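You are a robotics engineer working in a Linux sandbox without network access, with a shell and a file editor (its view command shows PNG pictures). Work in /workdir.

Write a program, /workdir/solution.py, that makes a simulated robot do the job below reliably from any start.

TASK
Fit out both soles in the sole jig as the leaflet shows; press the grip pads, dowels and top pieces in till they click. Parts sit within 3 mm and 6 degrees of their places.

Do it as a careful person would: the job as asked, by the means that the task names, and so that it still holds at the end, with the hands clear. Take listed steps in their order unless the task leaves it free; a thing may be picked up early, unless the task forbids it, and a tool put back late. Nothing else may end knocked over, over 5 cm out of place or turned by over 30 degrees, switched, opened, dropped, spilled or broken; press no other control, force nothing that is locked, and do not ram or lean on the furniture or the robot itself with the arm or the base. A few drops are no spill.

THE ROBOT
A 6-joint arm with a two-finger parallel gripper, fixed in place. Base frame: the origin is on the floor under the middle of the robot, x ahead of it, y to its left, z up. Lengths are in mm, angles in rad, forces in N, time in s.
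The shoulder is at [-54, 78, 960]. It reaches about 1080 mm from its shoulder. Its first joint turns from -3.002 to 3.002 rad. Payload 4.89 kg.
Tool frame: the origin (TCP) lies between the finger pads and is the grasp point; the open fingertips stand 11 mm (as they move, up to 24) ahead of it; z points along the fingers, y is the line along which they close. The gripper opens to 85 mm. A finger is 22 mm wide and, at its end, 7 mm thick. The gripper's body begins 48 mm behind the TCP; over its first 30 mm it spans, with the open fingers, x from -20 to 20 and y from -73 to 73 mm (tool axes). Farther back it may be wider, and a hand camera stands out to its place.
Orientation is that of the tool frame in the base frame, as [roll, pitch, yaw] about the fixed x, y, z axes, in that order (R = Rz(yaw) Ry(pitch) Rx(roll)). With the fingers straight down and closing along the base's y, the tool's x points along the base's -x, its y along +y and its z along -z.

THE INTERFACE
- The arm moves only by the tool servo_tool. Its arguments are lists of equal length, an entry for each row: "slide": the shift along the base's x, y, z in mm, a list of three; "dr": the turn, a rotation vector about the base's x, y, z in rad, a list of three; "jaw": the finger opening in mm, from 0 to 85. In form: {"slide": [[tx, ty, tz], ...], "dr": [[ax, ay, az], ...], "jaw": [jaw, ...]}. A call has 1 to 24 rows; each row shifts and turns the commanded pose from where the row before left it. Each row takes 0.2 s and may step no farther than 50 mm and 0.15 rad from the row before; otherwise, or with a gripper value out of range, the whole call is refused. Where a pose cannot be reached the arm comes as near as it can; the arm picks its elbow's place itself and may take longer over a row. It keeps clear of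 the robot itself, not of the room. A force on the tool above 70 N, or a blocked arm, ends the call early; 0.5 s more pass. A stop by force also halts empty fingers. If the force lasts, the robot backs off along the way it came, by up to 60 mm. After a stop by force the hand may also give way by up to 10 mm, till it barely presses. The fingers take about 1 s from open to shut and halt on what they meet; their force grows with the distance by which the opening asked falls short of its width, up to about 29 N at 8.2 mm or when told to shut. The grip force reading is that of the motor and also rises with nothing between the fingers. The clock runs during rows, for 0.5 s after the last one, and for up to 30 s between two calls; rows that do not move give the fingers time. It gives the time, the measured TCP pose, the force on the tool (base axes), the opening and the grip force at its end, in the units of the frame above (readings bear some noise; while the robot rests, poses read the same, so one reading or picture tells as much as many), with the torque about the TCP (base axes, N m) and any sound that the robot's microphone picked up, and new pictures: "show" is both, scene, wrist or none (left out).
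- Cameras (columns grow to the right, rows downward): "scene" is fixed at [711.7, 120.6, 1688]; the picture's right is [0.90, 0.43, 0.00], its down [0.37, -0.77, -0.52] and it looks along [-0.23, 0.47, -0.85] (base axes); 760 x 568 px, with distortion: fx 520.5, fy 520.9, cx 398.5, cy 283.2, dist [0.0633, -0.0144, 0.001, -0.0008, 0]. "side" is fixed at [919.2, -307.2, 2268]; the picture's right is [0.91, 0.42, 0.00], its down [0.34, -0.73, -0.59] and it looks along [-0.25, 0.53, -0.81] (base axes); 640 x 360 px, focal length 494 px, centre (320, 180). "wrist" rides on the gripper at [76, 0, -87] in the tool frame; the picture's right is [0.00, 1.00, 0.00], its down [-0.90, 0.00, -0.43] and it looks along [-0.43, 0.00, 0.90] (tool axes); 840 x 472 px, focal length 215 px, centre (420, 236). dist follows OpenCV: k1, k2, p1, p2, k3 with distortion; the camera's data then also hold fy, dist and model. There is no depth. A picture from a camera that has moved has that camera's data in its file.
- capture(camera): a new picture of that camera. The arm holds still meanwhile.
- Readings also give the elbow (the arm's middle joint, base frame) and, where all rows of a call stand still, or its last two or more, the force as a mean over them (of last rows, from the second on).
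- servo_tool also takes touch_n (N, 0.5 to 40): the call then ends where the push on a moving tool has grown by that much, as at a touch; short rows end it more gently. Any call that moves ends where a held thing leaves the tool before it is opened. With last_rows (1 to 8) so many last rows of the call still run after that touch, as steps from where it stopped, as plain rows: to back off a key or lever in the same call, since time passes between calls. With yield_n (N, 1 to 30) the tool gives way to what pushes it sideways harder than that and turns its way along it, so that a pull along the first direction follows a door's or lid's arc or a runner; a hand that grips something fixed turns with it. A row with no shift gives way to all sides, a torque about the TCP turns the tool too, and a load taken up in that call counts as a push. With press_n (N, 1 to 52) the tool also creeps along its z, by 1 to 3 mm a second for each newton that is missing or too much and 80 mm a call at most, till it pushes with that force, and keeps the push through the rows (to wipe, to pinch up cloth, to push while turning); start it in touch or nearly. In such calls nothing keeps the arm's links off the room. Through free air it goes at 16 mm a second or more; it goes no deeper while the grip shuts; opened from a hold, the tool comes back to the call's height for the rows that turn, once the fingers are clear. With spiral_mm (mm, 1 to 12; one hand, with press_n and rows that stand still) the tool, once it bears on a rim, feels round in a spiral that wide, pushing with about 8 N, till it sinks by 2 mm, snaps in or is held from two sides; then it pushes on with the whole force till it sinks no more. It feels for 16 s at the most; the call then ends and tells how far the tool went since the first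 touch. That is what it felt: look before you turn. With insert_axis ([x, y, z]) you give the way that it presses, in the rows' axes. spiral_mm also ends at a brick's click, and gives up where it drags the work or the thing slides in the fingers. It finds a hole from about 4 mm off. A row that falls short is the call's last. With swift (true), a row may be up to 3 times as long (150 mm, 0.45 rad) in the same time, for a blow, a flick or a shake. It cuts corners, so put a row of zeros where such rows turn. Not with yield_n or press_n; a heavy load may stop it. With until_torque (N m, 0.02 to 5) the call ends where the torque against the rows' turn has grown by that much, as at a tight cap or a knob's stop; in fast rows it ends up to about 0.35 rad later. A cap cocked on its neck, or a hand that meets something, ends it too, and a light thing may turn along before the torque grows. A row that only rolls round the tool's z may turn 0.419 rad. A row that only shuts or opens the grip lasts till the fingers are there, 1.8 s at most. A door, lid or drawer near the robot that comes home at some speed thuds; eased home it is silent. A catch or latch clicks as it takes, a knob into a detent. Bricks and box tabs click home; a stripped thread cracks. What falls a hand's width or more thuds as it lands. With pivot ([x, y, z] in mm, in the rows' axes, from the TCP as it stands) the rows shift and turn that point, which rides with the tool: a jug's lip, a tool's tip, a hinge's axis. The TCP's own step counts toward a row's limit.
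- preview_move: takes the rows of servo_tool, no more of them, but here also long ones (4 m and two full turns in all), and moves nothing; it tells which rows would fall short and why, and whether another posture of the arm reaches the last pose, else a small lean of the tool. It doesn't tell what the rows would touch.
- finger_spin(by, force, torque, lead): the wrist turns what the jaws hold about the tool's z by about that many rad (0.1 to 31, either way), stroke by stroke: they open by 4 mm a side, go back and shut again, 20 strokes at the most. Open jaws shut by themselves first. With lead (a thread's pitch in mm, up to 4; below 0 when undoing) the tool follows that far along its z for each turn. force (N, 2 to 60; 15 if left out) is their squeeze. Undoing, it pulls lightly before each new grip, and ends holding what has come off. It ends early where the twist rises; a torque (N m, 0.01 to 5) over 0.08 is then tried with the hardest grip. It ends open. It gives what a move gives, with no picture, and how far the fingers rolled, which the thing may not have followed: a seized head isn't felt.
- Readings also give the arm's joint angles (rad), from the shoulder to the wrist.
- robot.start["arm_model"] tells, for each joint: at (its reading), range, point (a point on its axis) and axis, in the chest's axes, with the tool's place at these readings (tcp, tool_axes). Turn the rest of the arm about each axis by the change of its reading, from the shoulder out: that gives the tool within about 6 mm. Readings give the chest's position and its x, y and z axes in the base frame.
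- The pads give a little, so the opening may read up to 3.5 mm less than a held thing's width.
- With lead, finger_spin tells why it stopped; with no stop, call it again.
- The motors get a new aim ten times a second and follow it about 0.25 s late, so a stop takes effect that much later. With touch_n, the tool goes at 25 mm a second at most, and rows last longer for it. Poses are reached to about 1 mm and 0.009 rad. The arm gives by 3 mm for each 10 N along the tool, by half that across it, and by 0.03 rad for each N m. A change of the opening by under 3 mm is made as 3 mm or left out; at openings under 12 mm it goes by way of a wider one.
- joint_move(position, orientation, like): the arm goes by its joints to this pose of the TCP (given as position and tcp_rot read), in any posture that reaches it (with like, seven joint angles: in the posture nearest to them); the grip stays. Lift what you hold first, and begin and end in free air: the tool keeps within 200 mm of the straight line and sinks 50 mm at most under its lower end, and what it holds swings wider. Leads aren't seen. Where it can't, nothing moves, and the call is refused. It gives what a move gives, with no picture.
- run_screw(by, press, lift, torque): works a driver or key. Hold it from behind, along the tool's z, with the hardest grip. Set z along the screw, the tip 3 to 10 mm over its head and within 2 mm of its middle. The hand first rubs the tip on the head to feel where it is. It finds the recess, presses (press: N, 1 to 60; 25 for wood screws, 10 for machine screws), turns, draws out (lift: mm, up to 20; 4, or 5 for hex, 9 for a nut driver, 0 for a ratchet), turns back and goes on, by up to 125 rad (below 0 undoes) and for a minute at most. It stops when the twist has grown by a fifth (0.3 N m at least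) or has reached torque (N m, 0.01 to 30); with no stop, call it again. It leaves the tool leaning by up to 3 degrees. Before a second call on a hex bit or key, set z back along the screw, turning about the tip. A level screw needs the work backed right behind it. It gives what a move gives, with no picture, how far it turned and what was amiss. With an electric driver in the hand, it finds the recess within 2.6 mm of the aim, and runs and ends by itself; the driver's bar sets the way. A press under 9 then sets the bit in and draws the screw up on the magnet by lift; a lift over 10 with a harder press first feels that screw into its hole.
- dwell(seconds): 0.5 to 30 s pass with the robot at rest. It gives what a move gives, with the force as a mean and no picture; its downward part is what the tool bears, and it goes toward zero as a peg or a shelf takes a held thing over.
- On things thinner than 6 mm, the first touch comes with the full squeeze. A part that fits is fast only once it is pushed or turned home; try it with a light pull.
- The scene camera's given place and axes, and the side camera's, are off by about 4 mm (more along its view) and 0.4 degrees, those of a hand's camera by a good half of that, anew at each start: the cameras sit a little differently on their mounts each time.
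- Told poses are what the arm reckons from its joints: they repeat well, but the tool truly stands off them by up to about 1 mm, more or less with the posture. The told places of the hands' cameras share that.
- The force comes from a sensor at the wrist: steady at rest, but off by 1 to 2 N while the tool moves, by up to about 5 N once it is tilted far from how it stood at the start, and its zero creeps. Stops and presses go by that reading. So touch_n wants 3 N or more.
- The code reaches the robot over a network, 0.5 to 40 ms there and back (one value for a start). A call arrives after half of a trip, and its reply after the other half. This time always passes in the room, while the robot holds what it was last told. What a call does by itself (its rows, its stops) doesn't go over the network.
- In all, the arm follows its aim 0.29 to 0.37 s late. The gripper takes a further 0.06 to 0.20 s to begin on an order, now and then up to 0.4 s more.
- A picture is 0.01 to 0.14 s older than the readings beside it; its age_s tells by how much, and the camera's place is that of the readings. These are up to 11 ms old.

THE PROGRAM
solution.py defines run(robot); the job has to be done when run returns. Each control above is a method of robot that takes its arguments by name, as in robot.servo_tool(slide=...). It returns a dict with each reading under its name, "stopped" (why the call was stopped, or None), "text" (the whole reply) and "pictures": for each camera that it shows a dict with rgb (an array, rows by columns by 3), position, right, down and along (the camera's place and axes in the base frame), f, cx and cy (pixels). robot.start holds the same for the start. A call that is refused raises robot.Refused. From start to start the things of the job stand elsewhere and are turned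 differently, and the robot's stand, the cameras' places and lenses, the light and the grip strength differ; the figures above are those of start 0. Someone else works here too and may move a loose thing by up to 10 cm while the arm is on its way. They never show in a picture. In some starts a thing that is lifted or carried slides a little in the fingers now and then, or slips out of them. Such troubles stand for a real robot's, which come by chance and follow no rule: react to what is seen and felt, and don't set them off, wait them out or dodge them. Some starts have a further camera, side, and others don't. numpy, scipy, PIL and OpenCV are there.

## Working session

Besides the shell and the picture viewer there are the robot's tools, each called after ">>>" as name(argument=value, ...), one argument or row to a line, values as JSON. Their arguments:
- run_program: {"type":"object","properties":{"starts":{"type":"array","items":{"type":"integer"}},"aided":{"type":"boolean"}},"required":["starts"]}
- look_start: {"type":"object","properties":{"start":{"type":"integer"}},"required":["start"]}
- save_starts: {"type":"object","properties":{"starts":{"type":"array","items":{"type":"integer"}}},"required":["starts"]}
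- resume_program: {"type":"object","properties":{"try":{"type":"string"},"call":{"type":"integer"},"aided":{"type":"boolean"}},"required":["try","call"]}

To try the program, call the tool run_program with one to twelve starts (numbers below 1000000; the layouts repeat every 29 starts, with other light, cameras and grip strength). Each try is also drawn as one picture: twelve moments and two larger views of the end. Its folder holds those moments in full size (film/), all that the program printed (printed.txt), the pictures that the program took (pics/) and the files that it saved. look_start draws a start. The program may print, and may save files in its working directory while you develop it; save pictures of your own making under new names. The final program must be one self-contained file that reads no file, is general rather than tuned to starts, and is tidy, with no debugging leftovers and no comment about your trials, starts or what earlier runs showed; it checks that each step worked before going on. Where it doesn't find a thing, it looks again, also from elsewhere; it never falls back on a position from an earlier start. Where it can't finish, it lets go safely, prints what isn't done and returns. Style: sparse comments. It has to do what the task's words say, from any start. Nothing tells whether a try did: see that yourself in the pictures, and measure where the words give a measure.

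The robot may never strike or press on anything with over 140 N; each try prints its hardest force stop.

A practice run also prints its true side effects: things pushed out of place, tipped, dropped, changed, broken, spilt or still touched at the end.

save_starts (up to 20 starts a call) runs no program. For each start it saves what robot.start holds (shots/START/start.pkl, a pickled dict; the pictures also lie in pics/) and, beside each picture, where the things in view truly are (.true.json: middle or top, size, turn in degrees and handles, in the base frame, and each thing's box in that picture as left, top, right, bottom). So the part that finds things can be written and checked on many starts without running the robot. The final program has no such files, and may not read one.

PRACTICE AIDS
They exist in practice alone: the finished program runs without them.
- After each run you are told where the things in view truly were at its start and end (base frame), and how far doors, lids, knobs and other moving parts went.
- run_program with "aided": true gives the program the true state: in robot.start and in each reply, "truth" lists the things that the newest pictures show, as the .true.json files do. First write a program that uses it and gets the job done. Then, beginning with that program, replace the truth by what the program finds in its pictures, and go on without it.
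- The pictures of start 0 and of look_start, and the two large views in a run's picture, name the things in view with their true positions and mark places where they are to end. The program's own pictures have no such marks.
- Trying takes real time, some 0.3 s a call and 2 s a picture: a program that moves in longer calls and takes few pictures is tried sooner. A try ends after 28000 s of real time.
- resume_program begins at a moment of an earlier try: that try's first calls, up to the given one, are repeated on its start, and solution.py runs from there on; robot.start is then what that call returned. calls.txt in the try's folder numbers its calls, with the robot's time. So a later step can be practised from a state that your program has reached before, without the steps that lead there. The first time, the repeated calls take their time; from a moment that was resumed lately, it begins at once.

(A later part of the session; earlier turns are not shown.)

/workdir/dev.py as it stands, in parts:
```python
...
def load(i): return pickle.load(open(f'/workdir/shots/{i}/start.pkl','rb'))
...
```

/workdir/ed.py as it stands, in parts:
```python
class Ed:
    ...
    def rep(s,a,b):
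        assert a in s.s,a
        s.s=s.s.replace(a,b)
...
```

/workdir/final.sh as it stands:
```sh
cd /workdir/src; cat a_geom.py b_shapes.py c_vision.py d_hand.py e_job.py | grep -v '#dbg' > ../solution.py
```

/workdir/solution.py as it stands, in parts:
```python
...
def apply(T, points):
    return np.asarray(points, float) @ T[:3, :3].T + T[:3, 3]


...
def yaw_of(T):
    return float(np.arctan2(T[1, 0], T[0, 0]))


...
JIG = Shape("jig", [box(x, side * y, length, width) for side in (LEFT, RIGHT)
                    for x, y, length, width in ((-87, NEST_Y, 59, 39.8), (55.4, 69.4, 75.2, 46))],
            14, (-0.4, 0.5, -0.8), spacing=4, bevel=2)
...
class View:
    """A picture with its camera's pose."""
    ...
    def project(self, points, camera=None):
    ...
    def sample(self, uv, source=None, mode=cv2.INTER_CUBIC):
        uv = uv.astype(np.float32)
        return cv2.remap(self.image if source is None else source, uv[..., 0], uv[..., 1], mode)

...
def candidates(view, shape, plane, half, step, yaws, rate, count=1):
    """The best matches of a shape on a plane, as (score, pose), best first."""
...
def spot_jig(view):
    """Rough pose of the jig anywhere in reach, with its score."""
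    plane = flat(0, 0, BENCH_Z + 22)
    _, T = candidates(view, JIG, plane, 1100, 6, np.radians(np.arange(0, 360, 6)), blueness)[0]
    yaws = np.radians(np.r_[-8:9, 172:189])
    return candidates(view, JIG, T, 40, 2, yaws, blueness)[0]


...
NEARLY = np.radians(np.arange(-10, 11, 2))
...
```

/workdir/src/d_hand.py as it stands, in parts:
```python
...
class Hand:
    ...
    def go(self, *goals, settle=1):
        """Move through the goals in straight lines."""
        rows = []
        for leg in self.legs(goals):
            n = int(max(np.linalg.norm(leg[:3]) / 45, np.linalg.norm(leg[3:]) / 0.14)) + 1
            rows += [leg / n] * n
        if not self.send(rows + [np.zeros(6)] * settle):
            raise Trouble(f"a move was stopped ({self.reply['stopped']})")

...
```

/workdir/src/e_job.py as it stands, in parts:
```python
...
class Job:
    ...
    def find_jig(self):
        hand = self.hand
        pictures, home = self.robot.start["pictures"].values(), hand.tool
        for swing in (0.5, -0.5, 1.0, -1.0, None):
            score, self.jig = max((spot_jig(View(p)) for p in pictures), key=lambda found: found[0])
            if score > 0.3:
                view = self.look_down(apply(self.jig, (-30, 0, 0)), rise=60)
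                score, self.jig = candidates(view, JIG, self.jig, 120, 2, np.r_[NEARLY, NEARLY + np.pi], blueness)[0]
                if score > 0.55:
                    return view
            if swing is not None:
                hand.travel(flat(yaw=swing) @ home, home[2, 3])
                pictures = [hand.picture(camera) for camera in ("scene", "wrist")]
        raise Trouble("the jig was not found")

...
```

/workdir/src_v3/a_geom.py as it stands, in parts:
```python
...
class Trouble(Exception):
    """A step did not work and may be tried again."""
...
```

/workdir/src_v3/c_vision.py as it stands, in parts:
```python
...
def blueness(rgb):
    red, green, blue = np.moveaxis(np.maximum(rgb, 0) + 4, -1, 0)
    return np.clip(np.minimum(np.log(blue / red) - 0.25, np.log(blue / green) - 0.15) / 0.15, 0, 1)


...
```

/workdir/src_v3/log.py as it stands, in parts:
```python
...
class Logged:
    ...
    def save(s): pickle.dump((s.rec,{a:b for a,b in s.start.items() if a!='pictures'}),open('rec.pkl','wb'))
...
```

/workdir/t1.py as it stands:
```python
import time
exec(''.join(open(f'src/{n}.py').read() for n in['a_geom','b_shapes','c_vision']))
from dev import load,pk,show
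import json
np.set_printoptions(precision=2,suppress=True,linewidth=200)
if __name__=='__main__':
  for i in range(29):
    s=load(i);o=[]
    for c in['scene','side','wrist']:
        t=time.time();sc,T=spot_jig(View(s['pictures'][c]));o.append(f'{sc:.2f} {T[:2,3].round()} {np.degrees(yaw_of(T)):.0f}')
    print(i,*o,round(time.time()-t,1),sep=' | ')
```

>>> run_program(
  starts=[54,55,56,57,58,59,60,61,62,63,64,65],
  aided=false,
)

```text
start 54: the program ran to its end; ended at 485 s after 373 calls; force stops 0; side effects: none; picture: runs/035_start54/film.png
truly, at the start (base frame, mm): left sole middle [193.0, 926.0, 767.0], turned 66.0 degrees; dark heel lift middle [546.0, 469.0, 763.0], turned 35.0 degrees; pale heel lift middle [426.0, 497.0, 763.0], turned 35.0 degrees; tan heel lift middle [613.0, 517.0, 763.0], turned 35.0 degrees; right sole middle [85.0, 974.0, 767.0], turned 66.0 degrees; dark heel lift middle [560.0, 592.0, 763.0], turned 35.0 degrees; pale heel lift middle [599.0, 394.0, 763.0], turned 35.0 degrees; tan heel lift middle [479.0, 422.0, 763.0], turned 35.0 degrees; heel dowel middle [640.0, 446.0, 763.0], turned -55.0 degrees; heel dowel middle [671.0, 468.0, 763.0], turned -55.0 degrees; rubber top piece middle [532.0, 347.0, 764.0], turned 35.0 degrees; grip pad middle [647.0, 614.0, 760.0], turned -55.0 degrees; heel dowel middle [662.0, 415.0, 763.0], turned -55.0 degrees; heel dowel middle [693.0, 437.0, 763.0], turned -55.0 degrees; rubber top piece middle [493.0, 545.0, 764.0], turned 35.0 degrees; grip pad middle [716.0, 516.0, 760.0], turned -55.0 degrees
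truly, at the end (base frame, mm): left sole middle [325.0, 779.0, 767.0], turned 44.0 degrees; dark heel lift middle [354.0, 623.0, 775.0], turned 45.0 degrees; pale heel lift middle [354.0, 623.0, 781.0], turned 45.0 degrees; tan heel lift middle [354.0, 623.0, 787.0], turned 45.0 degrees; right sole middle [419.0, 686.0, 767.0], turned 45.0 degrees; dark heel lift middle [261.0, 715.0, 775.0], turned 44.0 degrees; pale heel lift middle [262.0, 715.0, 781.0], turned 44.0 degrees; tan heel lift middle [261.0, 715.0, 787.0], turned 44.0 degrees; rubber top piece middle [261.0, 715.0, 795.0], turned 45.0 degrees; grip pad middle [364.0, 819.0, 772.0], turned 45.0 degrees; rubber top piece middle [354.0, 623.0, 795.0], turned 45.0 degrees; grip pad middle [459.0, 724.0, 772.0], turned 45.0 degrees; leaflet middle [597.0, 954.0, 873.0], turned -39.0 degrees; heel parts board middle [581.0, 494.0, 750.0], turned -55.0 degrees; sole rest middle [138.0, 948.0, 751.0], turned -24.0 degrees
right sole: a move was stopped (stopped in row 2: the held thing left the tool; the commanded pose is now the measured one); trying again
pale lift on the left sole: a move was stopped (stopped in row 5: the held thing left the tool; the commanded pose is now the measured one); trying again

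start 55: the program ran to its end; ended at 457 s after 332 calls; force stops 0; side effects: none; picture: runs/035_start55/film.png
truly, at the start (base frame, mm): left sole middle [237.0, 841.0, 767.0], turned 59.0 degrees; dark heel lift middle [625.0, 380.0, 763.0], turned 41.0 degrees; pale heel lift middle [503.0, 396.0, 763.0], turned 41.0 degrees; tan heel lift middle [687.0, 434.0, 763.0], turned 41.0 degrees; right sole middle [136.0, 901.0, 767.0], turned 59.0 degrees; dark heel lift middle [627.0, 503.0, 763.0], turned 41.0 degrees; pale heel lift middle [685.0, 310.0, 763.0], turned 41.0 degrees; tan heel lift middle [563.0, 327.0, 763.0], turned 41.0 degrees; heel dowel middle [721.0, 366.0, 763.0], turned -49.0 degrees; heel dowel middle [749.0, 391.0, 763.0], turned -49.0 degrees; rubber top piece middle [623.0, 257.0, 764.0], turned 41.0 degrees; grip pad middle [712.0, 534.0, 760.0], turned -49.0 degrees; heel dowel middle [745.0, 337.0, 763.0], turned -49.0 degrees; heel dowel middle [774.0, 362.0, 763.0], turned -49.0 degrees; rubber top piece middle [565.0, 450.0, 764.0], turned 41.0 degrees; grip pad middle [790.0, 443.0, 760.0], turned -49.0 degrees
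truly, at the end (base frame, mm): left sole middle [396.0, 709.0, 767.0], turned 45.0 degrees; dark heel lift middle [427.0, 553.0, 775.0], turned 45.0 degrees; pale heel lift middle [333.0, 645.0, 781.0], turned 45.0 degrees; tan heel lift middle [426.0, 553.0, 787.0], turned 45.0 degrees; right sole middle [491.0, 616.0, 767.0], turned 45.0 degrees; dark heel lift middle [333.0, 644.0, 775.0], turned 45.0 degrees; pale heel lift middle [427.0, 553.0, 781.0], turned 45.0 degrees; tan heel lift middle [332.0, 644.0, 787.0], turned 45.0 degrees; rubber top piece middle [333.0, 644.0, 795.0], turned 45.0 degrees; grip pad middle [435.0, 748.0, 772.0], turned 45.0 degrees; rubber top piece middle [427.0, 552.0, 795.0], turned 45.0 degrees; grip pad middle [530.0, 655.0, 772.0], turned 45.0 degrees; leaflet middle [638.0, 859.0, 873.0], turned -45.0 degrees; heel parts board middle [657.0, 408.0, 750.0], turned -49.0 degrees

start 56: the program ran to its end; ended at 464 s after 336 calls; force stops 0; side effects: none; picture: runs/035_start56/film.png
truly, at the start (base frame, mm): left sole middle [297.0, 844.0, 767.0], turned 43.0 degrees; dark heel lift middle [624.0, 426.0, 763.0], turned 41.0 degrees; pale heel lift middle [501.0, 443.0, 763.0], turned 41.0 degrees; tan heel lift middle [686.0, 480.0, 763.0], turned 41.0 degrees; right sole middle [217.0, 930.0, 767.0], turned 43.0 degrees; dark heel lift middle [626.0, 549.0, 763.0], turned 41.0 degrees; pale heel lift middle [683.0, 356.0, 763.0], turned 41.0 degrees; tan heel lift middle [561.0, 373.0, 763.0], turned 41.0 degrees; heel dowel middle [719.0, 412.0, 763.0], turned -49.0 degrees; heel dowel middle [748.0, 437.0, 763.0], turned -49.0 degrees; rubber top piece middle [621.0, 303.0, 764.0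], turned 41.0 degrees; grip pad middle [710.0, 580.0, 760.0], turned -49.0 degrees; heel dowel middle [744.0, 383.0, 763.0], turned -49.0 degrees; heel dowel middle [772.0, 408.0, 763.0], turned -49.0 degrees; rubber top piece middle [564.0, 496.0, 764.0], turned 41.0 degrees; grip pad middle [789.0, 489.0, 760.0], turned -49.0 degrees
truly, at the end (base frame, mm): left sole middle [432.0, 744.0, 767.0], turned 44.0 degrees; dark heel lift middle [461.0, 587.0, 775.0], turned 46.0 degrees; pale heel lift middle [461.0, 586.0, 781.0], turned 46.0 degrees; tan heel lift middle [368.0, 680.0, 787.0], turned 45.0 degrees; right sole middle [525.0, 651.0, 767.0], turned 46.0 degrees; dark heel lift middle [368.0, 680.0, 775.0], turned 45.0 degrees; pale heel lift middle [368.0, 680.0, 781.0], turned 45.0 degrees; tan heel lift middle [461.0, 586.0, 787.0], turned 46.0 degrees; heel dowel middle [377.0, 689.0, 779.0], turned -51.0 degrees; heel dowel middle [452.0, 577.0, 779.0], turned -51.0 degrees; rubber top piece middle [368.0, 680.0, 795.0], turned 44.0 degrees; grip pad middle [564.0, 690.0, 772.0], turned 47.0 degrees; heel dowel middle [470.0, 596.0, 779.0], turned -51.0 degrees; rubber top piece middle [461.0, 587.0, 795.0], turned 46.0 degrees; grip pad middle [471.0, 784.0, 772.0], turned 45.0 degrees; leaflet middle [736.0, 870.0, 873.0], turned -47.0 degrees

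start 57: the program ran to its end; ended at 252 s after 406 calls; force stops 0; side effects: none; picture: runs/035_start57/film.png
truly, at the start (base frame, mm): left sole middle [197.0, 801.0, 767.0], turned 45.0 degrees; dark heel lift middle [595.0, 458.0, 763.0], turned 46.0 degrees; pale heel lift middle [472.0, 462.0, 763.0], turned 46.0 degrees; tan heel lift middle [652.0, 517.0, 763.0], turned 46.0 degrees; right sole middle [114.0, 885.0, 767.0], turned 45.0 degrees; dark heel lift middle [585.0, 581.0, 763.0], turned 46.0 degrees; pale heel lift middle [662.0, 394.0, 763.0], turned 46.0 degrees; tan heel lift middle [539.0, 398.0, 763.0], turned 46.0 degrees; heel dowel middle [691.0, 453.0, 763.0], turned -44.0 degrees; heel dowel middle [718.0, 481.0, 763.0], turned -44.0 degrees; rubber top piece middle [605.0, 335.0, 764.0], turned 46.0 degrees; grip pad middle [666.0, 619.0, 760.0], turned -44.0 degrees; heel dowel middle [719.0, 427.0, 763.0], turned -44.0 degrees; heel dowel middle [745.0, 455.0, 763.0], turned -44.0 degrees; rubber top piece middle [528.0, 521.0, 764.0], turned 46.0 degrees; grip pad middle [753.0, 537.0, 760.0], turned -44.0 degrees
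truly, at the end (base frame, mm): left sole middle [294.0, 767.0, 763.0], turned 40.0 degrees; dark heel lift middle [595.0, 458.0, 763.0], turned 46.0 degrees; pale heel lift middle [472.0, 462.0, 763.0], turned 46.0 degrees; tan heel lift middle [652.0, 517.0, 763.0], turned 46.0 degrees; right sole middle [114.0, 885.0, 767.0], turned 45.0 degrees; dark heel lift middle [585.0, 581.0, 763.0], turned 46.0 degrees; pale heel lift middle [662.0, 394.0, 763.0], turned 46.0 degrees; tan heel lift middle [539.0, 398.0, 763.0], turned 46.0 degrees; rubber top piece middle [605.0, 335.0, 764.0], turned 46.0 degrees; grip pad middle [666.0, 619.0, 760.0], turned -44.0 degrees; rubber top piece middle [528.0, 521.0, 764.0], turned 46.0 degrees; grip pad middle [753.0, 537.0, 760.0], turned -44.0 degrees; sole rest middle [154.0, 841.0, 751.0], turned -45.0 degrees; leaflet middle [632.0, 923.0, 873.0], turned -45.0 degrees
left sole: a move was stopped (stopped in row 7: the held thing left the tool; the commanded pose is now the measured one); trying again
left sole: the fingers met something; trying again
left sole: the fingers met something; trying again
left sole: the fingers met something; trying again
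left sole: the fingers met something; trying again
left sole: the fingers met something; trying again
left sole: the fingers met something; trying again
left sole: the fingers met something; trying again
left sole: the fingers met something; trying again
left sole: the fingers met something; trying again
Stopped: the left sole would not go in. Not done: left sole; right sole; grip pad on the left sole; grip pad on the right sole; dowel on the left sole; dowel on the left sole; dowel on the right sole; dowel on the right sole; dark lift on the left sole; dark lift on the right sole; pale lift on the left sole; pale lift on the right sole; tan lift on the left sole; tan lift on the right sole; top piece on the left sole; top piece on the right sole

start 58: the program ran to its end; ended at 447 s after 317 calls; force stops 0; side effects: none; picture: runs/035_start58/film.png
truly, at the start (base frame, mm): left sole middle [239.0, 892.0, 767.0], turned 63.0 degrees; dark heel lift middle [639.0, 440.0, 763.0], turned 48.0 degrees; pale heel lift middle [516.0, 442.0, 763.0], turned 48.0 degrees; tan heel lift middle [694.0, 501.0, 763.0], turned 48.0 degrees; right sole middle [134.0, 945.0, 767.0], turned 63.0 degrees; dark heel lift middle [626.0, 563.0, 763.0], turned 48.0 degrees; pale heel lift middle [707.0, 379.0, 763.0], turned 48.0 degrees; tan heel lift middle [584.0, 380.0, 763.0], turned 48.0 degrees; heel dowel middle [735.0, 438.0, 763.0], turned -42.0 degrees; heel dowel middle [761.0, 466.0, 763.0], turned -42.0 degrees; rubber top piece middle [652.0, 318.0, 764.0], turned 48.0 degrees; grip pad middle [706.0, 604.0, 760.0], turned -42.0 degrees; heel dowel middle [763.0, 412.0, 763.0], turned -42.0 degrees; heel dowel middle [789.0, 440.0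, 763.0], turned -42.0 degrees; rubber top piece middle [571.0, 502.0, 764.0], turned 48.0 degrees; grip pad middle [795.0, 523.0, 760.0], turned -42.0 degrees
truly, at the end (base frame, mm): left sole middle [396.0, 780.0, 767.0], turned 45.0 degrees; dark heel lift middle [425.0, 624.0, 775.0], turned 45.0 degrees; pale heel lift middle [333.0, 716.0, 781.0], turned 44.0 degrees; tan heel lift middle [424.0, 623.0, 787.0], turned 45.0 degrees; right sole middle [490.0, 686.0, 767.0], turned 45.0 degrees; dark heel lift middle [333.0, 716.0, 775.0], turned 44.0 degrees; pale heel lift middle [425.0, 623.0, 781.0], turned 45.0 degrees; tan heel lift middle [332.0, 716.0, 787.0], turned 44.0 degrees; rubber top piece middle [425.0, 623.0, 795.0], turned 45.0 degrees; grip pad middle [435.0, 819.0, 772.0], turned 45.0 degrees; rubber top piece middle [332.0, 716.0, 795.0], turned 44.0 degrees; grip pad middle [529.0, 725.0, 772.0], turned 45.0 degrees; leaflet middle [592.0, 976.0, 873.0], turned -30.0 degrees; heel parts board middle [667.0, 472.0, 750.0], turned -42.0 degrees; sole rest middle [186.0, 916.0, 751.0], turned -27.0 degrees

start 59: the program ran to its end; ended at 526 s after 377 calls; force stops 0; side effects: none; picture: runs/035_start59/film.png
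truly, at the start (base frame, mm): left sole middle [246.0, 777.0, 767.0], turned 16.0 degrees; dark heel lift middle [650.0, 378.0, 763.0], turned 42.0 degrees; pale heel lift middle [528.0, 392.0, 763.0], turned 42.0 degrees; tan heel lift middle [711.0, 433.0, 763.0], turned 42.0 degrees; right sole middle [213.0, 890.0, 767.0], turned 16.0 degrees; dark heel lift middle [650.0, 501.0, 763.0], turned 42.0 degrees; pale heel lift middle [711.0, 309.0, 763.0], turned 42.0 degrees; tan heel lift middle [589.0, 323.0, 763.0], turned 42.0 degrees; heel dowel middle [746.0, 365.0, 763.0], turned -48.0 degrees; heel dowel middle [774.0, 391.0, 763.0], turned -48.0 degrees; rubber top piece middle [650.0, 255.0, 764.0], turned 42.0 degrees; grip pad middle [734.0, 533.0, 760.0], turned -48.0 degrees; heel dowel middle [771.0, 337.0, 763.0], turned -48.0 degrees; heel dowel middle [799.0, 362.0, 763.0], turned -48.0 degrees; rubber top piece middle [589.0, 447.0, 764.0], turned 42.0 degrees; grip pad middle [814.0, 444.0, 760.0], turned -48.0 degrees
truly, at the end (base frame, mm): left sole middle [433.0, 674.0, 767.0], turned 45.0 degrees; dark heel lift middle [370.0, 610.0, 775.0], turned 45.0 degrees; pale heel lift middle [460.0, 517.0, 781.0], turned 45.0 degrees; tan heel lift middle [460.0, 517.0, 787.0], turned 45.0 degrees; right sole middle [525.0, 580.0, 767.0], turned 45.0 degrees; dark heel lift middle [461.0, 517.0, 775.0], turned 45.0 degrees; pale heel lift middle [370.0, 610.0, 781.0], turned 44.0 degrees; tan heel lift middle [370.0, 610.0, 787.0], turned 45.0 degrees; rubber top piece middle [369.0, 609.0, 795.0], turned 45.0 degrees; grip pad middle [565.0, 619.0, 772.0], turned 46.0 degrees; rubber top piece middle [460.0, 517.0, 795.0], turned 45.0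 degrees; grip pad middle [471.0, 714.0, 772.0], turned 45.0 degrees; leaflet middle [767.0, 774.0, 873.0], turned -54.0 degrees; heel parts board middle [682.0, 406.0, 750.0], turned -48.0 degrees

start 60: the program ran to its end; ended at 459 s after 323 calls; force stops 0; side effects: none; picture: runs/035_start60/film.png
truly, at the start (base frame, mm): left sole middle [214.0, 827.0, 767.0], turned 41.0 degrees; dark heel lift middle [660.0, 395.0, 763.0], turned 46.0 degrees; pale heel lift middle [537.0, 399.0, 763.0], turned 46.0 degrees; tan heel lift middle [717.0, 454.0, 763.0], turned 46.0 degrees; right sole middle [136.0, 916.0, 767.0], turned 41.0 degrees; dark heel lift middle [651.0, 518.0, 763.0], turned 46.0 degrees; pale heel lift middle [727.0, 331.0, 763.0], turned 46.0 degrees; tan heel lift middle [603.0, 336.0, 763.0], turned 46.0 degrees; heel dowel middle [757.0, 390.0, 763.0], turned -44.0 degrees; heel dowel middle [783.0, 417.0, 763.0], turned -44.0 degrees; rubber top piece middle [670.0, 272.0, 764.0], turned 46.0 degrees; grip pad middle [732.0, 556.0, 760.0], turned -44.0 degrees; heel dowel middle [784.0, 364.0, 763.0], turned -44.0 degrees; heel dowel middle [810.0, 391.0, 763.0], turned -44.0 degrees; rubber top piece middle [594.0, 459.0, 764.0], turned 46.0 degrees; grip pad middle [818.0, 473.0, 760.0], turned -44.0 degrees
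truly, at the end (base frame, mm): left sole middle [396.0, 709.0, 767.0], turned 45.0 degrees; dark heel lift middle [334.0, 644.0, 775.0], turned 45.0 degrees; pale heel lift middle [334.0, 643.0, 781.0], turned 45.0 degrees; tan heel lift middle [426.0, 552.0, 787.0], turned 45.0 degrees; right sole middle [489.0, 615.0, 767.0], turned 45.0 degrees; dark heel lift middle [426.0, 551.0, 775.0], turned 45.0 degrees; pale heel lift middle [425.0, 552.0, 781.0], turned 45.0 degrees; tan heel lift middle [333.0, 644.0, 787.0], turned 45.0 degrees; rubber top piece middle [425.0, 551.0, 795.0], turned 46.0 degrees; grip pad middle [435.0, 749.0, 772.0], turned 46.0 degrees; rubber top piece middle [334.0, 644.0, 795.0], turned 45.0 degrees; grip pad middle [529.0, 654.0, 772.0], turned 46.0 degrees; leaflet middle [596.0, 898.0, 873.0], turned -50.0 degrees; heel parts board middle [690.0, 426.0, 750.0], turned -44.0 degrees

start 61: the program ran to its end; ended at 456 s after 325 calls; force stops 0; side effects: none; picture: runs/035_start61/film.png
truly, at the start (base frame, mm): left sole middle [133.0, 764.0, 767.0], turned 45.0 degrees; dark heel lift middle [558.0, 379.0, 763.0], turned 49.0 degrees; pale heel lift middle [435.0, 378.0, 763.0], turned 49.0 degrees; tan heel lift middle [612.0, 441.0, 763.0], turned 49.0 degrees; right sole middle [49.0, 847.0, 767.0], turned 45.0 degrees; dark heel lift middle [543.0, 501.0, 763.0], turned 49.0 degrees; pale heel lift middle [627.0, 318.0, 763.0], turned 49.0 degrees; tan heel lift middle [504.0, 317.0, 763.0], turned 49.0 degrees; heel dowel middle [654.0, 378.0, 763.0], turned -41.0 degrees; heel dowel middle [679.0, 407.0, 763.0], turned -41.0 degrees; rubber top piece middle [574.0, 257.0, 764.0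], turned 49.0 degrees; grip pad middle [622.0, 543.0, 760.0], turned -41.0 degrees; heel dowel middle [683.0, 353.0, 763.0], turned -41.0 degrees; heel dowel middle [708.0, 382.0, 763.0], turned -41.0 degrees; rubber top piece middle [489.0, 439.0, 764.0], turned 49.0 degrees; grip pad middle [712.0, 465.0, 760.0], turned -41.0 degrees
truly, at the end (base frame, mm): left sole middle [326.0, 709.0, 767.0], turned 45.0 degrees; dark heel lift middle [355.0, 552.0, 775.0], turned 45.0 degrees; pale heel lift middle [263.0, 644.0, 781.0], turned 45.0 degrees; tan heel lift middle [354.0, 552.0, 787.0], turned 45.0 degrees; right sole middle [419.0, 615.0, 767.0], turned 45.0 degrees; dark heel lift middle [263.0, 644.0, 775.0], turned 45.0 degrees; pale heel lift middle [354.0, 552.0, 781.0], turned 45.0 degrees; tan heel lift middle [263.0, 644.0, 787.0], turned 45.0 degrees; heel dowel middle [272.0, 654.0, 779.0], turned -39.0 degrees; heel dowel middle [363.0, 561.0, 779.0], turned -38.0 degrees; rubber top piece middle [354.0, 552.0, 795.0], turned 45.0 degrees; grip pad middle [364.0, 749.0, 772.0], turned 45.0 degrees; heel dowel middle [253.0, 635.0, 779.0], turned -38.0 degrees; heel dowel middle [345.0, 543.0, 779.0], turned -16.0 degrees; rubber top piece middle [262.0, 644.0, 795.0], turned 45.0 degrees; grip pad middle [459.0, 654.0, 772.0], turned 45.0 degrees

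start 62: the program ran to its end; ended at 872 s after 630 calls; force stops 0; side effects: none; picture: runs/035_start62/film.png
truly, at the start (base frame, mm): left sole middle [204.0, 802.0, 767.0], turned 42.0 degrees; dark heel lift middle [541.0, 319.0, 763.0], turned 47.0 degrees; pale heel lift middle [418.0, 323.0, 763.0], turned 47.0 degrees; tan heel lift middle [597.0, 379.0, 763.0], turned 47.0 degrees; right sole middle [125.0, 889.0, 767.0], turned 42.0 degrees; dark heel lift middle [530.0, 442.0, 763.0], turned 47.0 degrees; pale heel lift middle [608.0, 256.0, 763.0], turned 47.0 degrees; tan heel lift middle [484.0, 259.0, 763.0], turned 47.0 degrees; heel dowel middle [637.0, 315.0, 763.0], turned -43.0 degrees; heel dowel middle [663.0, 342.0, 763.0], turned -43.0 degrees; rubber top piece middle [551.0, 196.0, 764.0], turned 47.0 degrees; grip pad middle [611.0, 481.0, 760.0], turned -43.0 degrees; heel dowel middle [665.0, 288.0, 763.0], turned -43.0 degrees; heel dowel middle [691.0, 316.0, 763.0], turned -43.0 degrees; rubber top piece middle [474.0, 382.0, 764.0], turned 47.0 degrees; grip pad middle [698.0, 398.0, 760.0], turned -43.0 degrees
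truly, at the end (base frame, mm): left sole middle [325.0, 638.0, 767.0], turned 45.0 degrees; dark heel lift middle [354.0, 481.0, 775.0], turned 45.0 degrees; pale heel lift middle [262.0, 572.0, 781.0], turned 45.0 degrees; tan heel lift middle [355.0, 481.0, 787.0], turned 46.0 degrees; right sole middle [419.0, 544.0, 767.0], turned 45.0 degrees; dark heel lift middle [263.0, 573.0, 775.0], turned 45.0 degrees; pale heel lift middle [355.0, 481.0, 781.0], turned 46.0 degrees; tan heel lift middle [262.0, 573.0, 787.0], turned 45.0 degrees; rubber top piece middle [354.0, 481.0, 795.0], turned 46.0 degrees; grip pad middle [364.0, 678.0, 772.0], turned 45.0 degrees; rubber top piece middle [262.0, 573.0, 795.0], turned 45.0 degrees; grip pad middle [458.0, 583.0, 772.0], turned 46.0 degrees; leaflet middle [493.0, 871.0, 873.0], turned -47.0 degrees; heel parts board middle [570.0, 350.0, 750.0], turned -43.0 degrees
dark lift on the left sole: it lies askew in the fingers; trying again
dark lift on the left sole: it lies askew in the fingers; trying again
dark lift on the left sole: it lies askew in the fingers; trying again
dark lift on the left sole: the grip missed; trying again
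dark lift on the left sole: it lies askew in the fingers; trying again
dark lift on the left sole: it lies askew in the fingers; trying again
dark lift on the left sole: it lies askew in the fingers; trying again
pale lift on the right sole: it lies askew in the fingers; trying again
pale lift on the right sole: it lies askew in the fingers; trying again

start 63: the program ran to its end; ended at 53 s after 25 calls; force stops 0; side effects: none; picture: runs/035_start63/film.png
truly, at the start (base frame, mm): left sole middle [266.0, 807.0, 767.0], turned 37.0 degrees; dark heel lift middle [644.0, 446.0, 763.0], turned 38.0 degrees; pale heel lift middle [522.0, 468.0, 763.0], turned 38.0 degrees; tan heel lift middle [708.0, 496.0, 763.0], turned 38.0 degrees; right sole middle [195.0, 901.0, 767.0], turned 37.0 degrees; dark heel lift middle [652.0, 569.0, 763.0], turned 38.0 degrees; pale heel lift middle [700.0, 373.0, 763.0], turned 38.0 degrees; tan heel lift middle [579.0, 395.0, 763.0], turned 38.0 degrees; heel dowel middle [738.0, 427.0, 763.0], turned -52.0 degrees; heel dowel middle [768.0, 450.0, 763.0], turned -52.0 degrees; rubber top piece middle [635.0, 323.0, 764.0], turned 38.0 degrees; grip pad middle [738.0, 595.0, 760.0], turned -52.0 degrees; heel dowel middle [761.0, 396.0, 763.0], turned -52.0 degrees; heel dowel middle [791.0, 420.0, 763.0], turned -52.0 degrees; rubber top piece middle [587.0, 518.0, 764.0], turned 38.0 degrees; grip pad middle [812.0, 500.0, 760.0], turned -52.0 degrees
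truly, at the end (base frame, mm): left sole middle [266.0, 807.0, 767.0], turned 37.0 degrees; dark heel lift middle [644.0, 446.0, 763.0], turned 38.0 degrees; pale heel lift middle [522.0, 468.0, 763.0], turned 38.0 degrees; tan heel lift middle [708.0, 496.0, 763.0], turned 38.0 degrees; right sole middle [195.0, 901.0, 767.0], turned 37.0 degrees; dark heel lift middle [652.0, 569.0, 763.0], turned 38.0 degrees; pale heel lift middle [700.0, 373.0, 763.0], turned 38.0 degrees; tan heel lift middle [579.0, 395.0, 763.0], turned 38.0 degrees; heel dowel middle [738.0, 427.0, 763.0], turned -52.0 degrees; heel dowel middle [768.0, 450.0, 763.0], turned -52.0 degrees; rubber top piece middle [635.0, 323.0, 764.0], turned 38.0 degrees; grip pad middle [738.0, 595.0, 760.0], turned -52.0 degrees; heel dowel middle [761.0, 396.0, 763.0], turned -52.0 degrees; heel dowel middle [791.0, 420.0, 763.0], turned -52.0 degrees; rubber top piece middle [587.0, 518.0, 764.0], turned 38.0 degrees; grip pad middle [812.0, 500.0, 760.0], turned -52.0 degrees
Stopped: the jig was not found. Not done: left sole; right sole; grip pad on the left sole; grip pad on the right sole; dowel on the left sole; dowel on the left sole; dowel on the right sole; dowel on the right sole; dark lift on the left sole; dark lift on the right sole; pale lift on the left sole; pale lift on the right sole; tan lift on the left sole; tan lift on the right sole; top piece on the left sole; top piece on the right sole

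start 64: the program ran to its end; ended at 462 s after 334 calls; force stops 0; side effects: none; picture: runs/035_start64/film.png
truly, at the start (base frame, mm): left sole middle [133.0, 818.0, 767.0], turned 57.0 degrees; dark heel lift middle [571.0, 375.0, 763.0], turned 49.0 degrees; pale heel lift middle [448.0, 373.0, 763.0], turned 49.0 degrees; tan heel lift middle [624.0, 436.0, 763.0], turned 49.0 degrees; right sole middle [34.0, 882.0, 767.0], turned 57.0 degrees; dark heel lift middle [555.0, 497.0, 763.0], turned 49.0 degrees; pale heel lift middle [640.0, 314.0, 763.0], turned 49.0 degrees; tan heel lift middle [517.0, 313.0, 763.0], turned 49.0 degrees; heel dowel middle [667.0, 374.0, 763.0], turned -41.0 degrees; heel dowel middle [692.0, 403.0, 763.0], turned -41.0 degrees; rubber top piece middle [587.0, 252.0, 764.0], turned 49.0 degrees; grip pad middle [634.0, 539.0, 760.0], turned -41.0 degrees; heel dowel middle [696.0, 349.0, 763.0], turned -41.0 degrees; heel dowel middle [721.0, 378.0, 763.0], turned -41.0 degrees; rubber top piece middle [501.0, 435.0, 764.0], turned 49.0 degrees; grip pad middle [725.0, 461.0, 760.0], turned -41.0 degrees
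truly, at the end (base frame, mm): left sole middle [325.0, 709.0, 767.0], turned 46.0 degrees; dark heel lift middle [355.0, 552.0, 775.0], turned 45.0 degrees; pale heel lift middle [262.0, 643.0, 781.0], turned 46.0 degrees; tan heel lift middle [354.0, 552.0, 787.0], turned 45.0 degrees; right sole middle [419.0, 615.0, 767.0], turned 45.0 degrees; dark heel lift middle [263.0, 643.0, 775.0], turned 46.0 degrees; pale heel lift middle [355.0, 552.0, 781.0], turned 45.0 degrees; tan heel lift middle [262.0, 644.0, 787.0], turned 46.0 degrees; rubber top piece middle [354.0, 552.0, 795.0], turned 45.0 degrees; grip pad middle [364.0, 749.0, 772.0], turned 46.0 degrees; rubber top piece middle [263.0, 643.0, 795.0], turned 45.0 degrees; grip pad middle [458.0, 654.0, 772.0], turned 46.0 degrees; leaflet middle [559.0, 864.0, 873.0], turned -43.0 degrees; heel parts board middle [599.0, 407.0, 750.0], turned -41.0 degrees

start 65: the program ran to its end; ended at 459 s after 334 calls; force stops 0; side effects: none; picture: runs/035_start65/film.png
truly, at the start (base frame, mm): left sole middle [110.0, 893.0, 767.0], turned 53.0 degrees; dark heel lift middle [472.0, 433.0, 763.0], turned 45.0 degrees; pale heel lift middle [349.0, 441.0, 763.0], turned 45.0 degrees; tan heel lift middle [530.0, 491.0, 763.0], turned 45.0 degrees; right sole middle [16.0, 964.0, 767.0], turned 53.0 degrees; dark heel lift middle [465.0, 556.0, 763.0], turned 45.0 degrees; pale heel lift middle [537.0, 368.0, 763.0], turned 45.0 degrees; tan heel lift middle [414.0, 375.0, 763.0], turned 45.0 degrees; heel dowel middle [568.0, 426.0, 763.0], turned -45.0 degrees; heel dowel middle [595.0, 453.0, 763.0], turned -45.0 degrees; rubber top piece middle [479.0, 310.0, 764.0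], turned 45.0 degrees; grip pad middle [547.0, 593.0, 760.0], turned -45.0 degrees; heel dowel middle [595.0, 399.0, 763.0], turned -45.0 degrees; heel dowel middle [622.0, 426.0, 763.0], turned -45.0 degrees; rubber top piece middle [407.0, 499.0, 764.0], turned 45.0 degrees; grip pad middle [632.0, 508.0, 760.0], turned -45.0 degrees
truly, at the end (base frame, mm): left sole middle [255.0, 779.0, 767.0], turned 45.0 degrees; dark heel lift middle [284.0, 623.0, 775.0], turned 45.0 degrees; pale heel lift middle [191.0, 715.0, 781.0], turned 44.0 degrees; tan heel lift middle [283.0, 623.0, 787.0], turned 45.0 degrees; right sole middle [348.0, 686.0, 767.0], turned 45.0 degrees; dark heel lift middle [191.0, 715.0, 775.0], turned 44.0 degrees; pale heel lift middle [283.0, 623.0, 781.0], turned 45.0 degrees; tan heel lift middle [191.0, 715.0, 787.0], turned 45.0 degrees; rubber top piece middle [191.0, 715.0, 795.0], turned 45.0 degrees; grip pad middle [294.0, 819.0, 772.0], turned 44.0 degrees; rubber top piece middle [283.0, 623.0, 795.0], turned 45.0 degrees; grip pad middle [388.0, 725.0, 772.0], turned 45.0 degrees; leaflet middle [484.0, 1006.0, 873.0], turned -44.0 degrees; heel parts board middle [502.0, 463.0, 750.0], turned -45.0 degrees; sole rest middle [62.0, 926.0, 751.0], turned -37.0 degrees
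```

```bash
cd /workdir; ls runs/035_start63 runs/035_start63/pics; cat runs/035_start63/calls.txt | cut -c1-160 | head -30; cat off.py
```

```text
runs/035_start63:
calls.txt
film
film.png
pics
printed.txt
solution.py

runs/035_start63/pics:
000_scene.json
000_scene.png
000_side.json
000_side.png
000_wrist.json
000_wrist.png
003_wrist.json
003_wrist.png
006_scene.json
006_scene.png
007_wrist.json
007_wrist.png
010_wrist.json
010_wrist.png
012_scene.json
012_scene.png
013_wrist.json
013_wrist.png
015_wrist.json
015_wrist.png
019_scene.json
019_scene.png
020_wrist.json
020_wrist.png
024_wrist.json
024_wrist.png
027_scene.json
027_scene.png
028_wrist.json
028_wrist.png
031_wrist.json
031_wrist.png
1 5.7 s servo_tool
2 5.8 s capture
3 10.8 s servo_tool
4 10.8 s capture
5 10.8 s capture
6 17.1 s servo_tool
7 17.1 s capture
8 21.1 s servo_tool
9 21.1 s capture
10 21.1 s capture
11 26.0 s servo_tool
12 26.0 s capture
13 31.7 s servo_tool
14 33.0 s servo_tool
15 33.0 s capture
16 33.1 s capture
17 39.8 s servo_tool
18 41.1 s servo_tool
19 41.1 s capture
20 45.6 s servo_tool
21 45.6 s capture
22 45.6 s capture
23 51.1 s servo_tool
24 51.1 s capture
25 52.6 s servo_tool
from t1 import *
import glob
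def desc(T): return f'{T[:3,3].round(2).tolist()} yaw {np.degrees(yaw_of(T)):.2f} tilt {np.degrees(T[:3,2][:2]).round(2).tolist()}'
def toolof(r):
    T=pose(r['position']);T[:3,:3]=Rot.from_euler('xyz',r['tcp_rot']).as_matrix();return T
def shots(d):
    rec,start=pk(d+'/rec.pkl')[:2];files=sorted(glob.glob(d+'/pics/*_wrist.png'),key=lambda f:int(f.split('/')[-1].split('_')[0]))
    caps=[];last=start
    for n,(name,k,r) in enumerate(rec,1):
        if name=='capture':
            if k['camera']=='wrist': caps.append((n,r['pictures']['wrist'],last))
        elif name!='preview_move': last=r
    files=files[len(files)-len(caps):];out=[]
    for f,(n,p,r) in zip(files,caps):
        out.append(dict(n=n,f=f,p=p,tool=toolof(r),w=r['gripper_width']))
    return out
def view(s,mount):
    p=dict(s['p']);p['rgb']=cv2.imread(s['f'])[...,::-1];v=View(p,s['tool']@mount);v.hide_gripper(s['tool'],s['w']);return v
def nominal(d):
    i=int(d.split('start')[-1]);s=load(i%29);return inv(toolof(s))@View(s['pictures']['wrist']).camera
def over(v,shape,T,r=1.5,k=6,half=30,walls=True):
    c=v.project(apply(T,(0,0,-shape.thick/2))[None])[0].round().astype(int)-half
    im=cv2.warpAffine(v.image*(.6+.4*v.clear[...,None]),np.array([[k,0,-k*c[0]],[0,k,-k*c[1]]],float),(2*half*k,2*half*k),flags=cv2.INTER_CUBIC)
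    im=np.clip(im*1.3,0,255).astype(np.uint8).copy()
    P,uv,n,_=match_edges(v,shape,T,r,walls)
    for a in v.project(apply(T,shape.contour(v,T,r,walls)[0])): cv2.circle(im,tuple(((a-c)*k).round().astype(int).tolist()),1,(0,255,0),-1)
    for a in uv: cv2.circle(im,tuple(((a-c)*k).round().astype(int).tolist()),1,(255,0,255),-1)
    return im
import re
def notes(d):
    out=[];n=0
    for l in open(d+'/log.txt'):
        if l.startswith('   #'): out.append((n,l[5:].strip()))
        else: n=int(l.split()[0])
    return out
def parse(l):
    m=re.search(r'\[([-\d.]+), ([-\d.]+), ([-\d.]+)\] yaw ([-\d.]+)',l);x,y,z,a=map(float,m.groups());return flat(x,y,z,np.radians(a))
def setup(d):
    S=shots(d);M0=nominal(d);l=[l for n,l in notes(d) if l.startswith('jig')][0];lev=float(re.search(r'level ([\d.]+)',l).group(1))
    M,J,q=calibrate([(view(s,M0),s['tool']) for s in S[:5]],M0,at_height(parse(l),lev-10))
    white=np.array(re.findall(r'\[([^\]]*)\]',l)[-1].split(),float)
    return {s['n']:s for s in S},M,J,white
```

View /workdir/runs/035_start63/film.png

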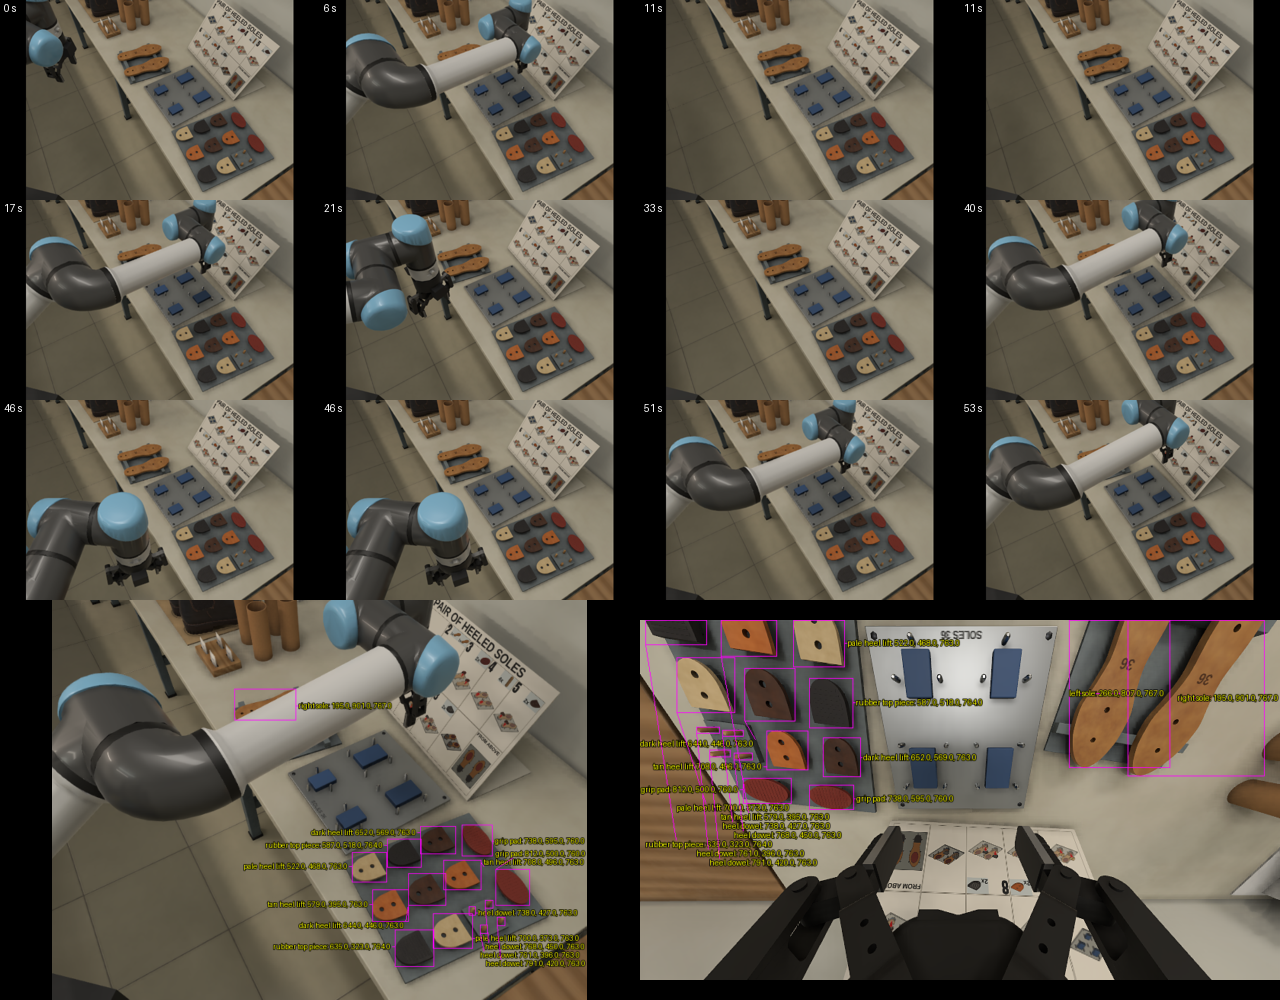

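```bash
cd /workdir; cat t1.py; cat > j1.py <<'EOF'
import json,glob,sys
from solution import *
def pic(f):
    p=json.load(open(f[:-4]+'.json'));p['rgb']=cv2.imread(f)[...,::-1].copy();return p
if __name__=='__main__':
  d='runs/035_start63/pics/'
  for f in ('000_scene','000_side','000_wrist'):
    s,T=spot_jig(View(pic(d+f+'.png')));print(f,round(s,2),T[:3,3],np.degrees(yaw_of(T)))
  s,J=spot_jig(View(pic(d+'000_scene.png')))
  v=View(pic(d+'003_wrist.png'))
  s,T=candidates(v,JIG,J,120,2,np.r_[NEARLY,NEARLY+np.pi],blueness)[0];print(s,T[:3,3])
  for x,y in ((-87,65),(-87,-65),(55,69),(55,-69),(0,0),(0,200)):
    c=v.sample(v.project(apply(T,[(x,y,0)]))[None])[0,0];print(c,np.log((c[2]+4)/(c[0]+4)),np.log((c[2]+4)/(c[1]+4)))
  print(np.median(v.image.reshape(-1,3),0))
EOF
python3 j1.py; cat runs/035_start63/pics/003_wrist.json
```

```text
import time
exec(''.join(open(f'src/{n}.py').read() for n in['a_geom','b_shapes','c_vision']))
from dev import load,pk,show
import json
np.set_printoptions(precision=2,suppress=True,linewidth=200)
if __name__=='__main__':
  for i in range(29):
    s=load(i);o=[]
    for c in['scene','side','wrist']:
        t=time.time();sc,T=spot_jig(View(s['pictures'][c]));o.append(f'{sc:.2f} {T[:2,3].round()} {np.degrees(yaw_of(T)):.0f}')
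    print(i,*o,round(time.time()-t,1),sep=' | ')
000_scene 0.77 [487.48628965 700.66173879 762.        ] 45.0
000_side 0.78 [473.85197156 698.82455086 762.        ] 45.0
000_wrist 0.34 [562.66173879 595.48628965 762.        ] 42.0
0.5383000373840332 [481.8294354  697.83331166 762.        ]
[ 80.54365   97.913635 126.80464 ] 0.43643695 0.24957918
[ 70.75282  84.9687  110.7377 ] 0.4284617 0.2543641
[55.655    71.507744 96.59947 ] 0.52256906 0.28691185
[43.358772 57.330368 76.48117 ] 0.53027123 0.27174816
[115.98981  114.993355 109.12449 ] -0.058917943 -0.050578747
[166.86703 114.19493  64.46662] -0.91453934 -0.54598886
[133. 112.  97.]
{"position": [453.0, 676.8, 995.5], "right": [-0.7092, 0.705, -0.0012], "down": [0.6353, 0.6397, 0.4327], "along": [0.3059, 0.306, -0.9015], "f": 215.3, "cx": 420.0, "cy": 236.0, "age_s": 0.036}
```

```bash
cd /workdir; cat > j2.py <<'EOF'
from j1 import *
import re,os
from multiprocessing import Pool
def job(d):
    fs=sorted(glob.glob(d+'/pics/*_wrist.png'))
    if len(fs)<2: return
    out=[]
    ss=[spot_jig(View(pic(f))) for f in sorted(glob.glob(d+'/pics/000_*.png'))]
    s,J=max(ss,key=lambda f:f[0]);v=View(pic(fs[1]))
    s2,T=candidates(v,JIG,J,120,2,np.r_[NEARLY,NEARLY+np.pi],blueness)[0]
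    def hue(v,pts):
        c=v.sample(v.project(apply(T,pts))[None])[0]+4
        return np.median(np.log(c[:,2]/c[:,0])),np.median(np.log(c[:,2]/c[:,1]))
    R=[(-87,65,0),(-87,-65,0),(55,69,0),(55,-69,0)];P=[(0,0,-14),(-60,0,-14),(60,0,-14),(-20,110,-14)]
    sc=View(pic(d+'/pics/000_scene.png'))
    return d[5:],[round(s,2) for s,_ in ss],round(s2,2),np.round(hue(v,R),2),np.round(hue(v,P),2),np.round(hue(sc,R),2),np.round(hue(sc,P),2)
ds={}
for d in sorted(glob.glob('runs/0*')):
    if os.path.exists(d+'/pics/000_scene.png') and int(d[5:8])>=14: ds[d.split('start')[-1]]=d
with Pool(8) as p:
    r=[x for x in p.map(job,list(ds.values())) if x]
r.sort(key=lambda x:x[2])
for x in r[:10]+r[-3:]: print(*x)
print(len(r));A=np.array([np.r_[x[3],x[4],x[5],x[6]] for x in r]);print(A.min(0),A.max(0),sep='\n');print(sorted(max(x[1]) for x in r)[:8])
print('contrast',(A[:,0]-A[:,2]).min(),(A[:,0]-A[:,2]).max(),(A[:,1]-A[:,3]).min(),(A[:,1]-A[:,3]).max())
EOF
nproc; time python3 j2.py
```

```text
2
035_start63 [0.77, 0.78, 0.34] 0.54 [0.48 0.26] [-0.06 -0.05] [0.62 0.32] [-0.03 -0.05]
029_start25 [0.8, 0.78, 0.27] 0.59 [0.57 0.28] [ 0.02 -0.03] [0.57 0.3 ] [-0.04 -0.05]
029_start26 [0.78, 0.8, 0.68] 0.6 [0.54 0.27] [ 0.02 -0.01] [0.56 0.3 ] [0.09 0.03]
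032_start47 [0.8, 0.62, 0.32] 0.6 [0.48 0.27] [-0.05 -0.04] [0.53 0.3 ] [-0.07 -0.04]
022_start13 [0.58, 0.62, 0.68] 0.62 [0.51 0.27] [-0.02 -0.03] [0.58 0.31] [-0.04 -0.04]
021_start15 [0.57, 0.52, 0.67] 0.64 [0.66 0.37] [0.1  0.04] [0.77 0.42] [0.1  0.02]
023_start21 [0.72, 0.05, 0.66] 0.64 [0.68 0.37] [0.14 0.05] [0.61 0.32] [ 0.02 -0.01]
032_start37 [0.54, 0.69, 0.75] 0.65 [0.5  0.28] [-0.06 -0.04] [0.63 0.32] [-0.   -0.04]
020_start12 [0.49, 0.56, 0.25] 0.66 [0.7  0.41] [0.17 0.08] [0.82 0.43] [0.17 0.07]
030_start31 [0.54, 0.48, 0.7] 0.66 [0.64 0.35] [0.08 0.04] [0.67 0.35] [0.06 0.01]
030_start33 [0.75, 0.76, 0.24] 0.93 [0.58 0.31] [0.05 0.01] [0.64 0.35] [ 0.01 -0.01]
035_start62 [0.62, 0.79, 0.87] 0.94 [0.69 0.34] [0.14 0.04] [0.63 0.33] [ 0.01 -0.02]
032_start43 [0.82, 0.5, 0.51] 0.95 [0.64 0.34] [0.08 0.02] [0.61 0.34] [ 0.03 -0.  ]
60
[ 0.48  0.26 -0.06 -0.05  0.53  0.3  -0.08 -0.07]
[0.86 0.43 0.28 0.11 0.82 0.44 0.19 0.09]
[0.49, 0.56, 0.57, 0.57, 0.61, 0.62, 0.62, 0.63]
contrast 0.52 0.58000004 0.28 0.34
real	1m12.166s
user	2m13.924s
sys	0m7.849s
```

```bash
cd /workdir; python3 - <<'EOF'
from ed import Ed
e=Ed('c_vision.py')
e.rep("np.clip(np.minimum(np.log(blue / red) - 0.25, np.log(blue / green) - 0.15) / 0.15, 0, 1)","np.clip(np.minimum((np.log(blue / red) - 0.25) / 0.15, (np.log(blue / green) - 0.13) / 0.1), 0, 1)")
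e.save()
e=Ed('e_job.py')
e.rep("                if score > 0.55:\n","                if score > 0.35:\n")
e.save()
e=Ed('d_hand.py')
e.rep('''raise Trouble(f"a move was stopped ({self.reply['stopped']})")''','''raise Trouble(self.reply["stopped"].split(";")[0])''')
e.save()
EOF
sh final.sh; python3 j2.py | cut -c1-100; sh mk.sh log.py e_job.py
```

```text
023_start21 [0.71, 0.07, 0.64] 0.61 [0.68 0.37] [0.14 0.05] [0.61 0.32] [ 0.02 -0.01]
021_start15 [0.53, 0.51, 0.65] 0.63 [0.66 0.37] [0.1  0.04] [0.77 0.42] [0.1  0.02]
020_start12 [0.48, 0.48, 0.25] 0.64 [0.72 0.41] [0.17 0.09] [0.82 0.43] [0.17 0.07]
030_start30 [0.52, 0.68, 0.53] 0.66 [0.71 0.35] [0.14 0.05] [0.74 0.38] [0.1  0.03]
030_start31 [0.53, 0.47, 0.7] 0.66 [0.64 0.35] [0.08 0.04] [0.67 0.35] [0.06 0.01]
035_start56 [0.59, 0.68, 0.59] 0.66 [0.87 0.45] [0.27 0.11] [0.7  0.37] [ 0.05 -0.01]
015_start10 [0.74, 0.49, 0.57] 0.67 [0.62 0.34] [0.05 0.02] [0.64 0.32] [ 0.03 -0.  ]
014_start8 [0.59, 0.51, 0.68] 0.67 [0.68 0.39] [0.11 0.05] [0.69 0.37] [0.12 0.05]
014_start6 [0.6, 0.59, 0.43] 0.68 [0.72 0.37] [0.17 0.07] [0.64 0.35] [ 0.03 -0.  ]
023_start18 [0.9, 0.61, 0.64] 0.68 [0.68 0.4 ] [0.12 0.08] [0.68 0.38] [0.19 0.09]
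035_start62 [0.57, 0.78, 0.87] 0.94 [0.69 0.34] [0.14 0.04] [0.63 0.33] [ 0.01 -0.02]
035_start64 [0.62, 0.44, 0.29] 0.95 [0.49 0.27] [-0.03 -0.02] [0.62 0.3 ] [-0.06 -0.07]
032_start43 [0.79, 0.51, 0.49] 0.96 [0.64 0.34] [0.08 0.02] [0.61 0.34] [ 0.03 -0.  ]
60
[ 0.48  0.26 -0.06 -0.05  0.53  0.3  -0.08 -0.07]
[0.87 0.45 0.27 0.11 0.85 0.46 0.19 0.09]
[0.48, 0.48, 0.52, 0.6, 0.61, 0.61, 0.62, 0.62]
contrast 0.49999997 0.6 0.28 0.34
```

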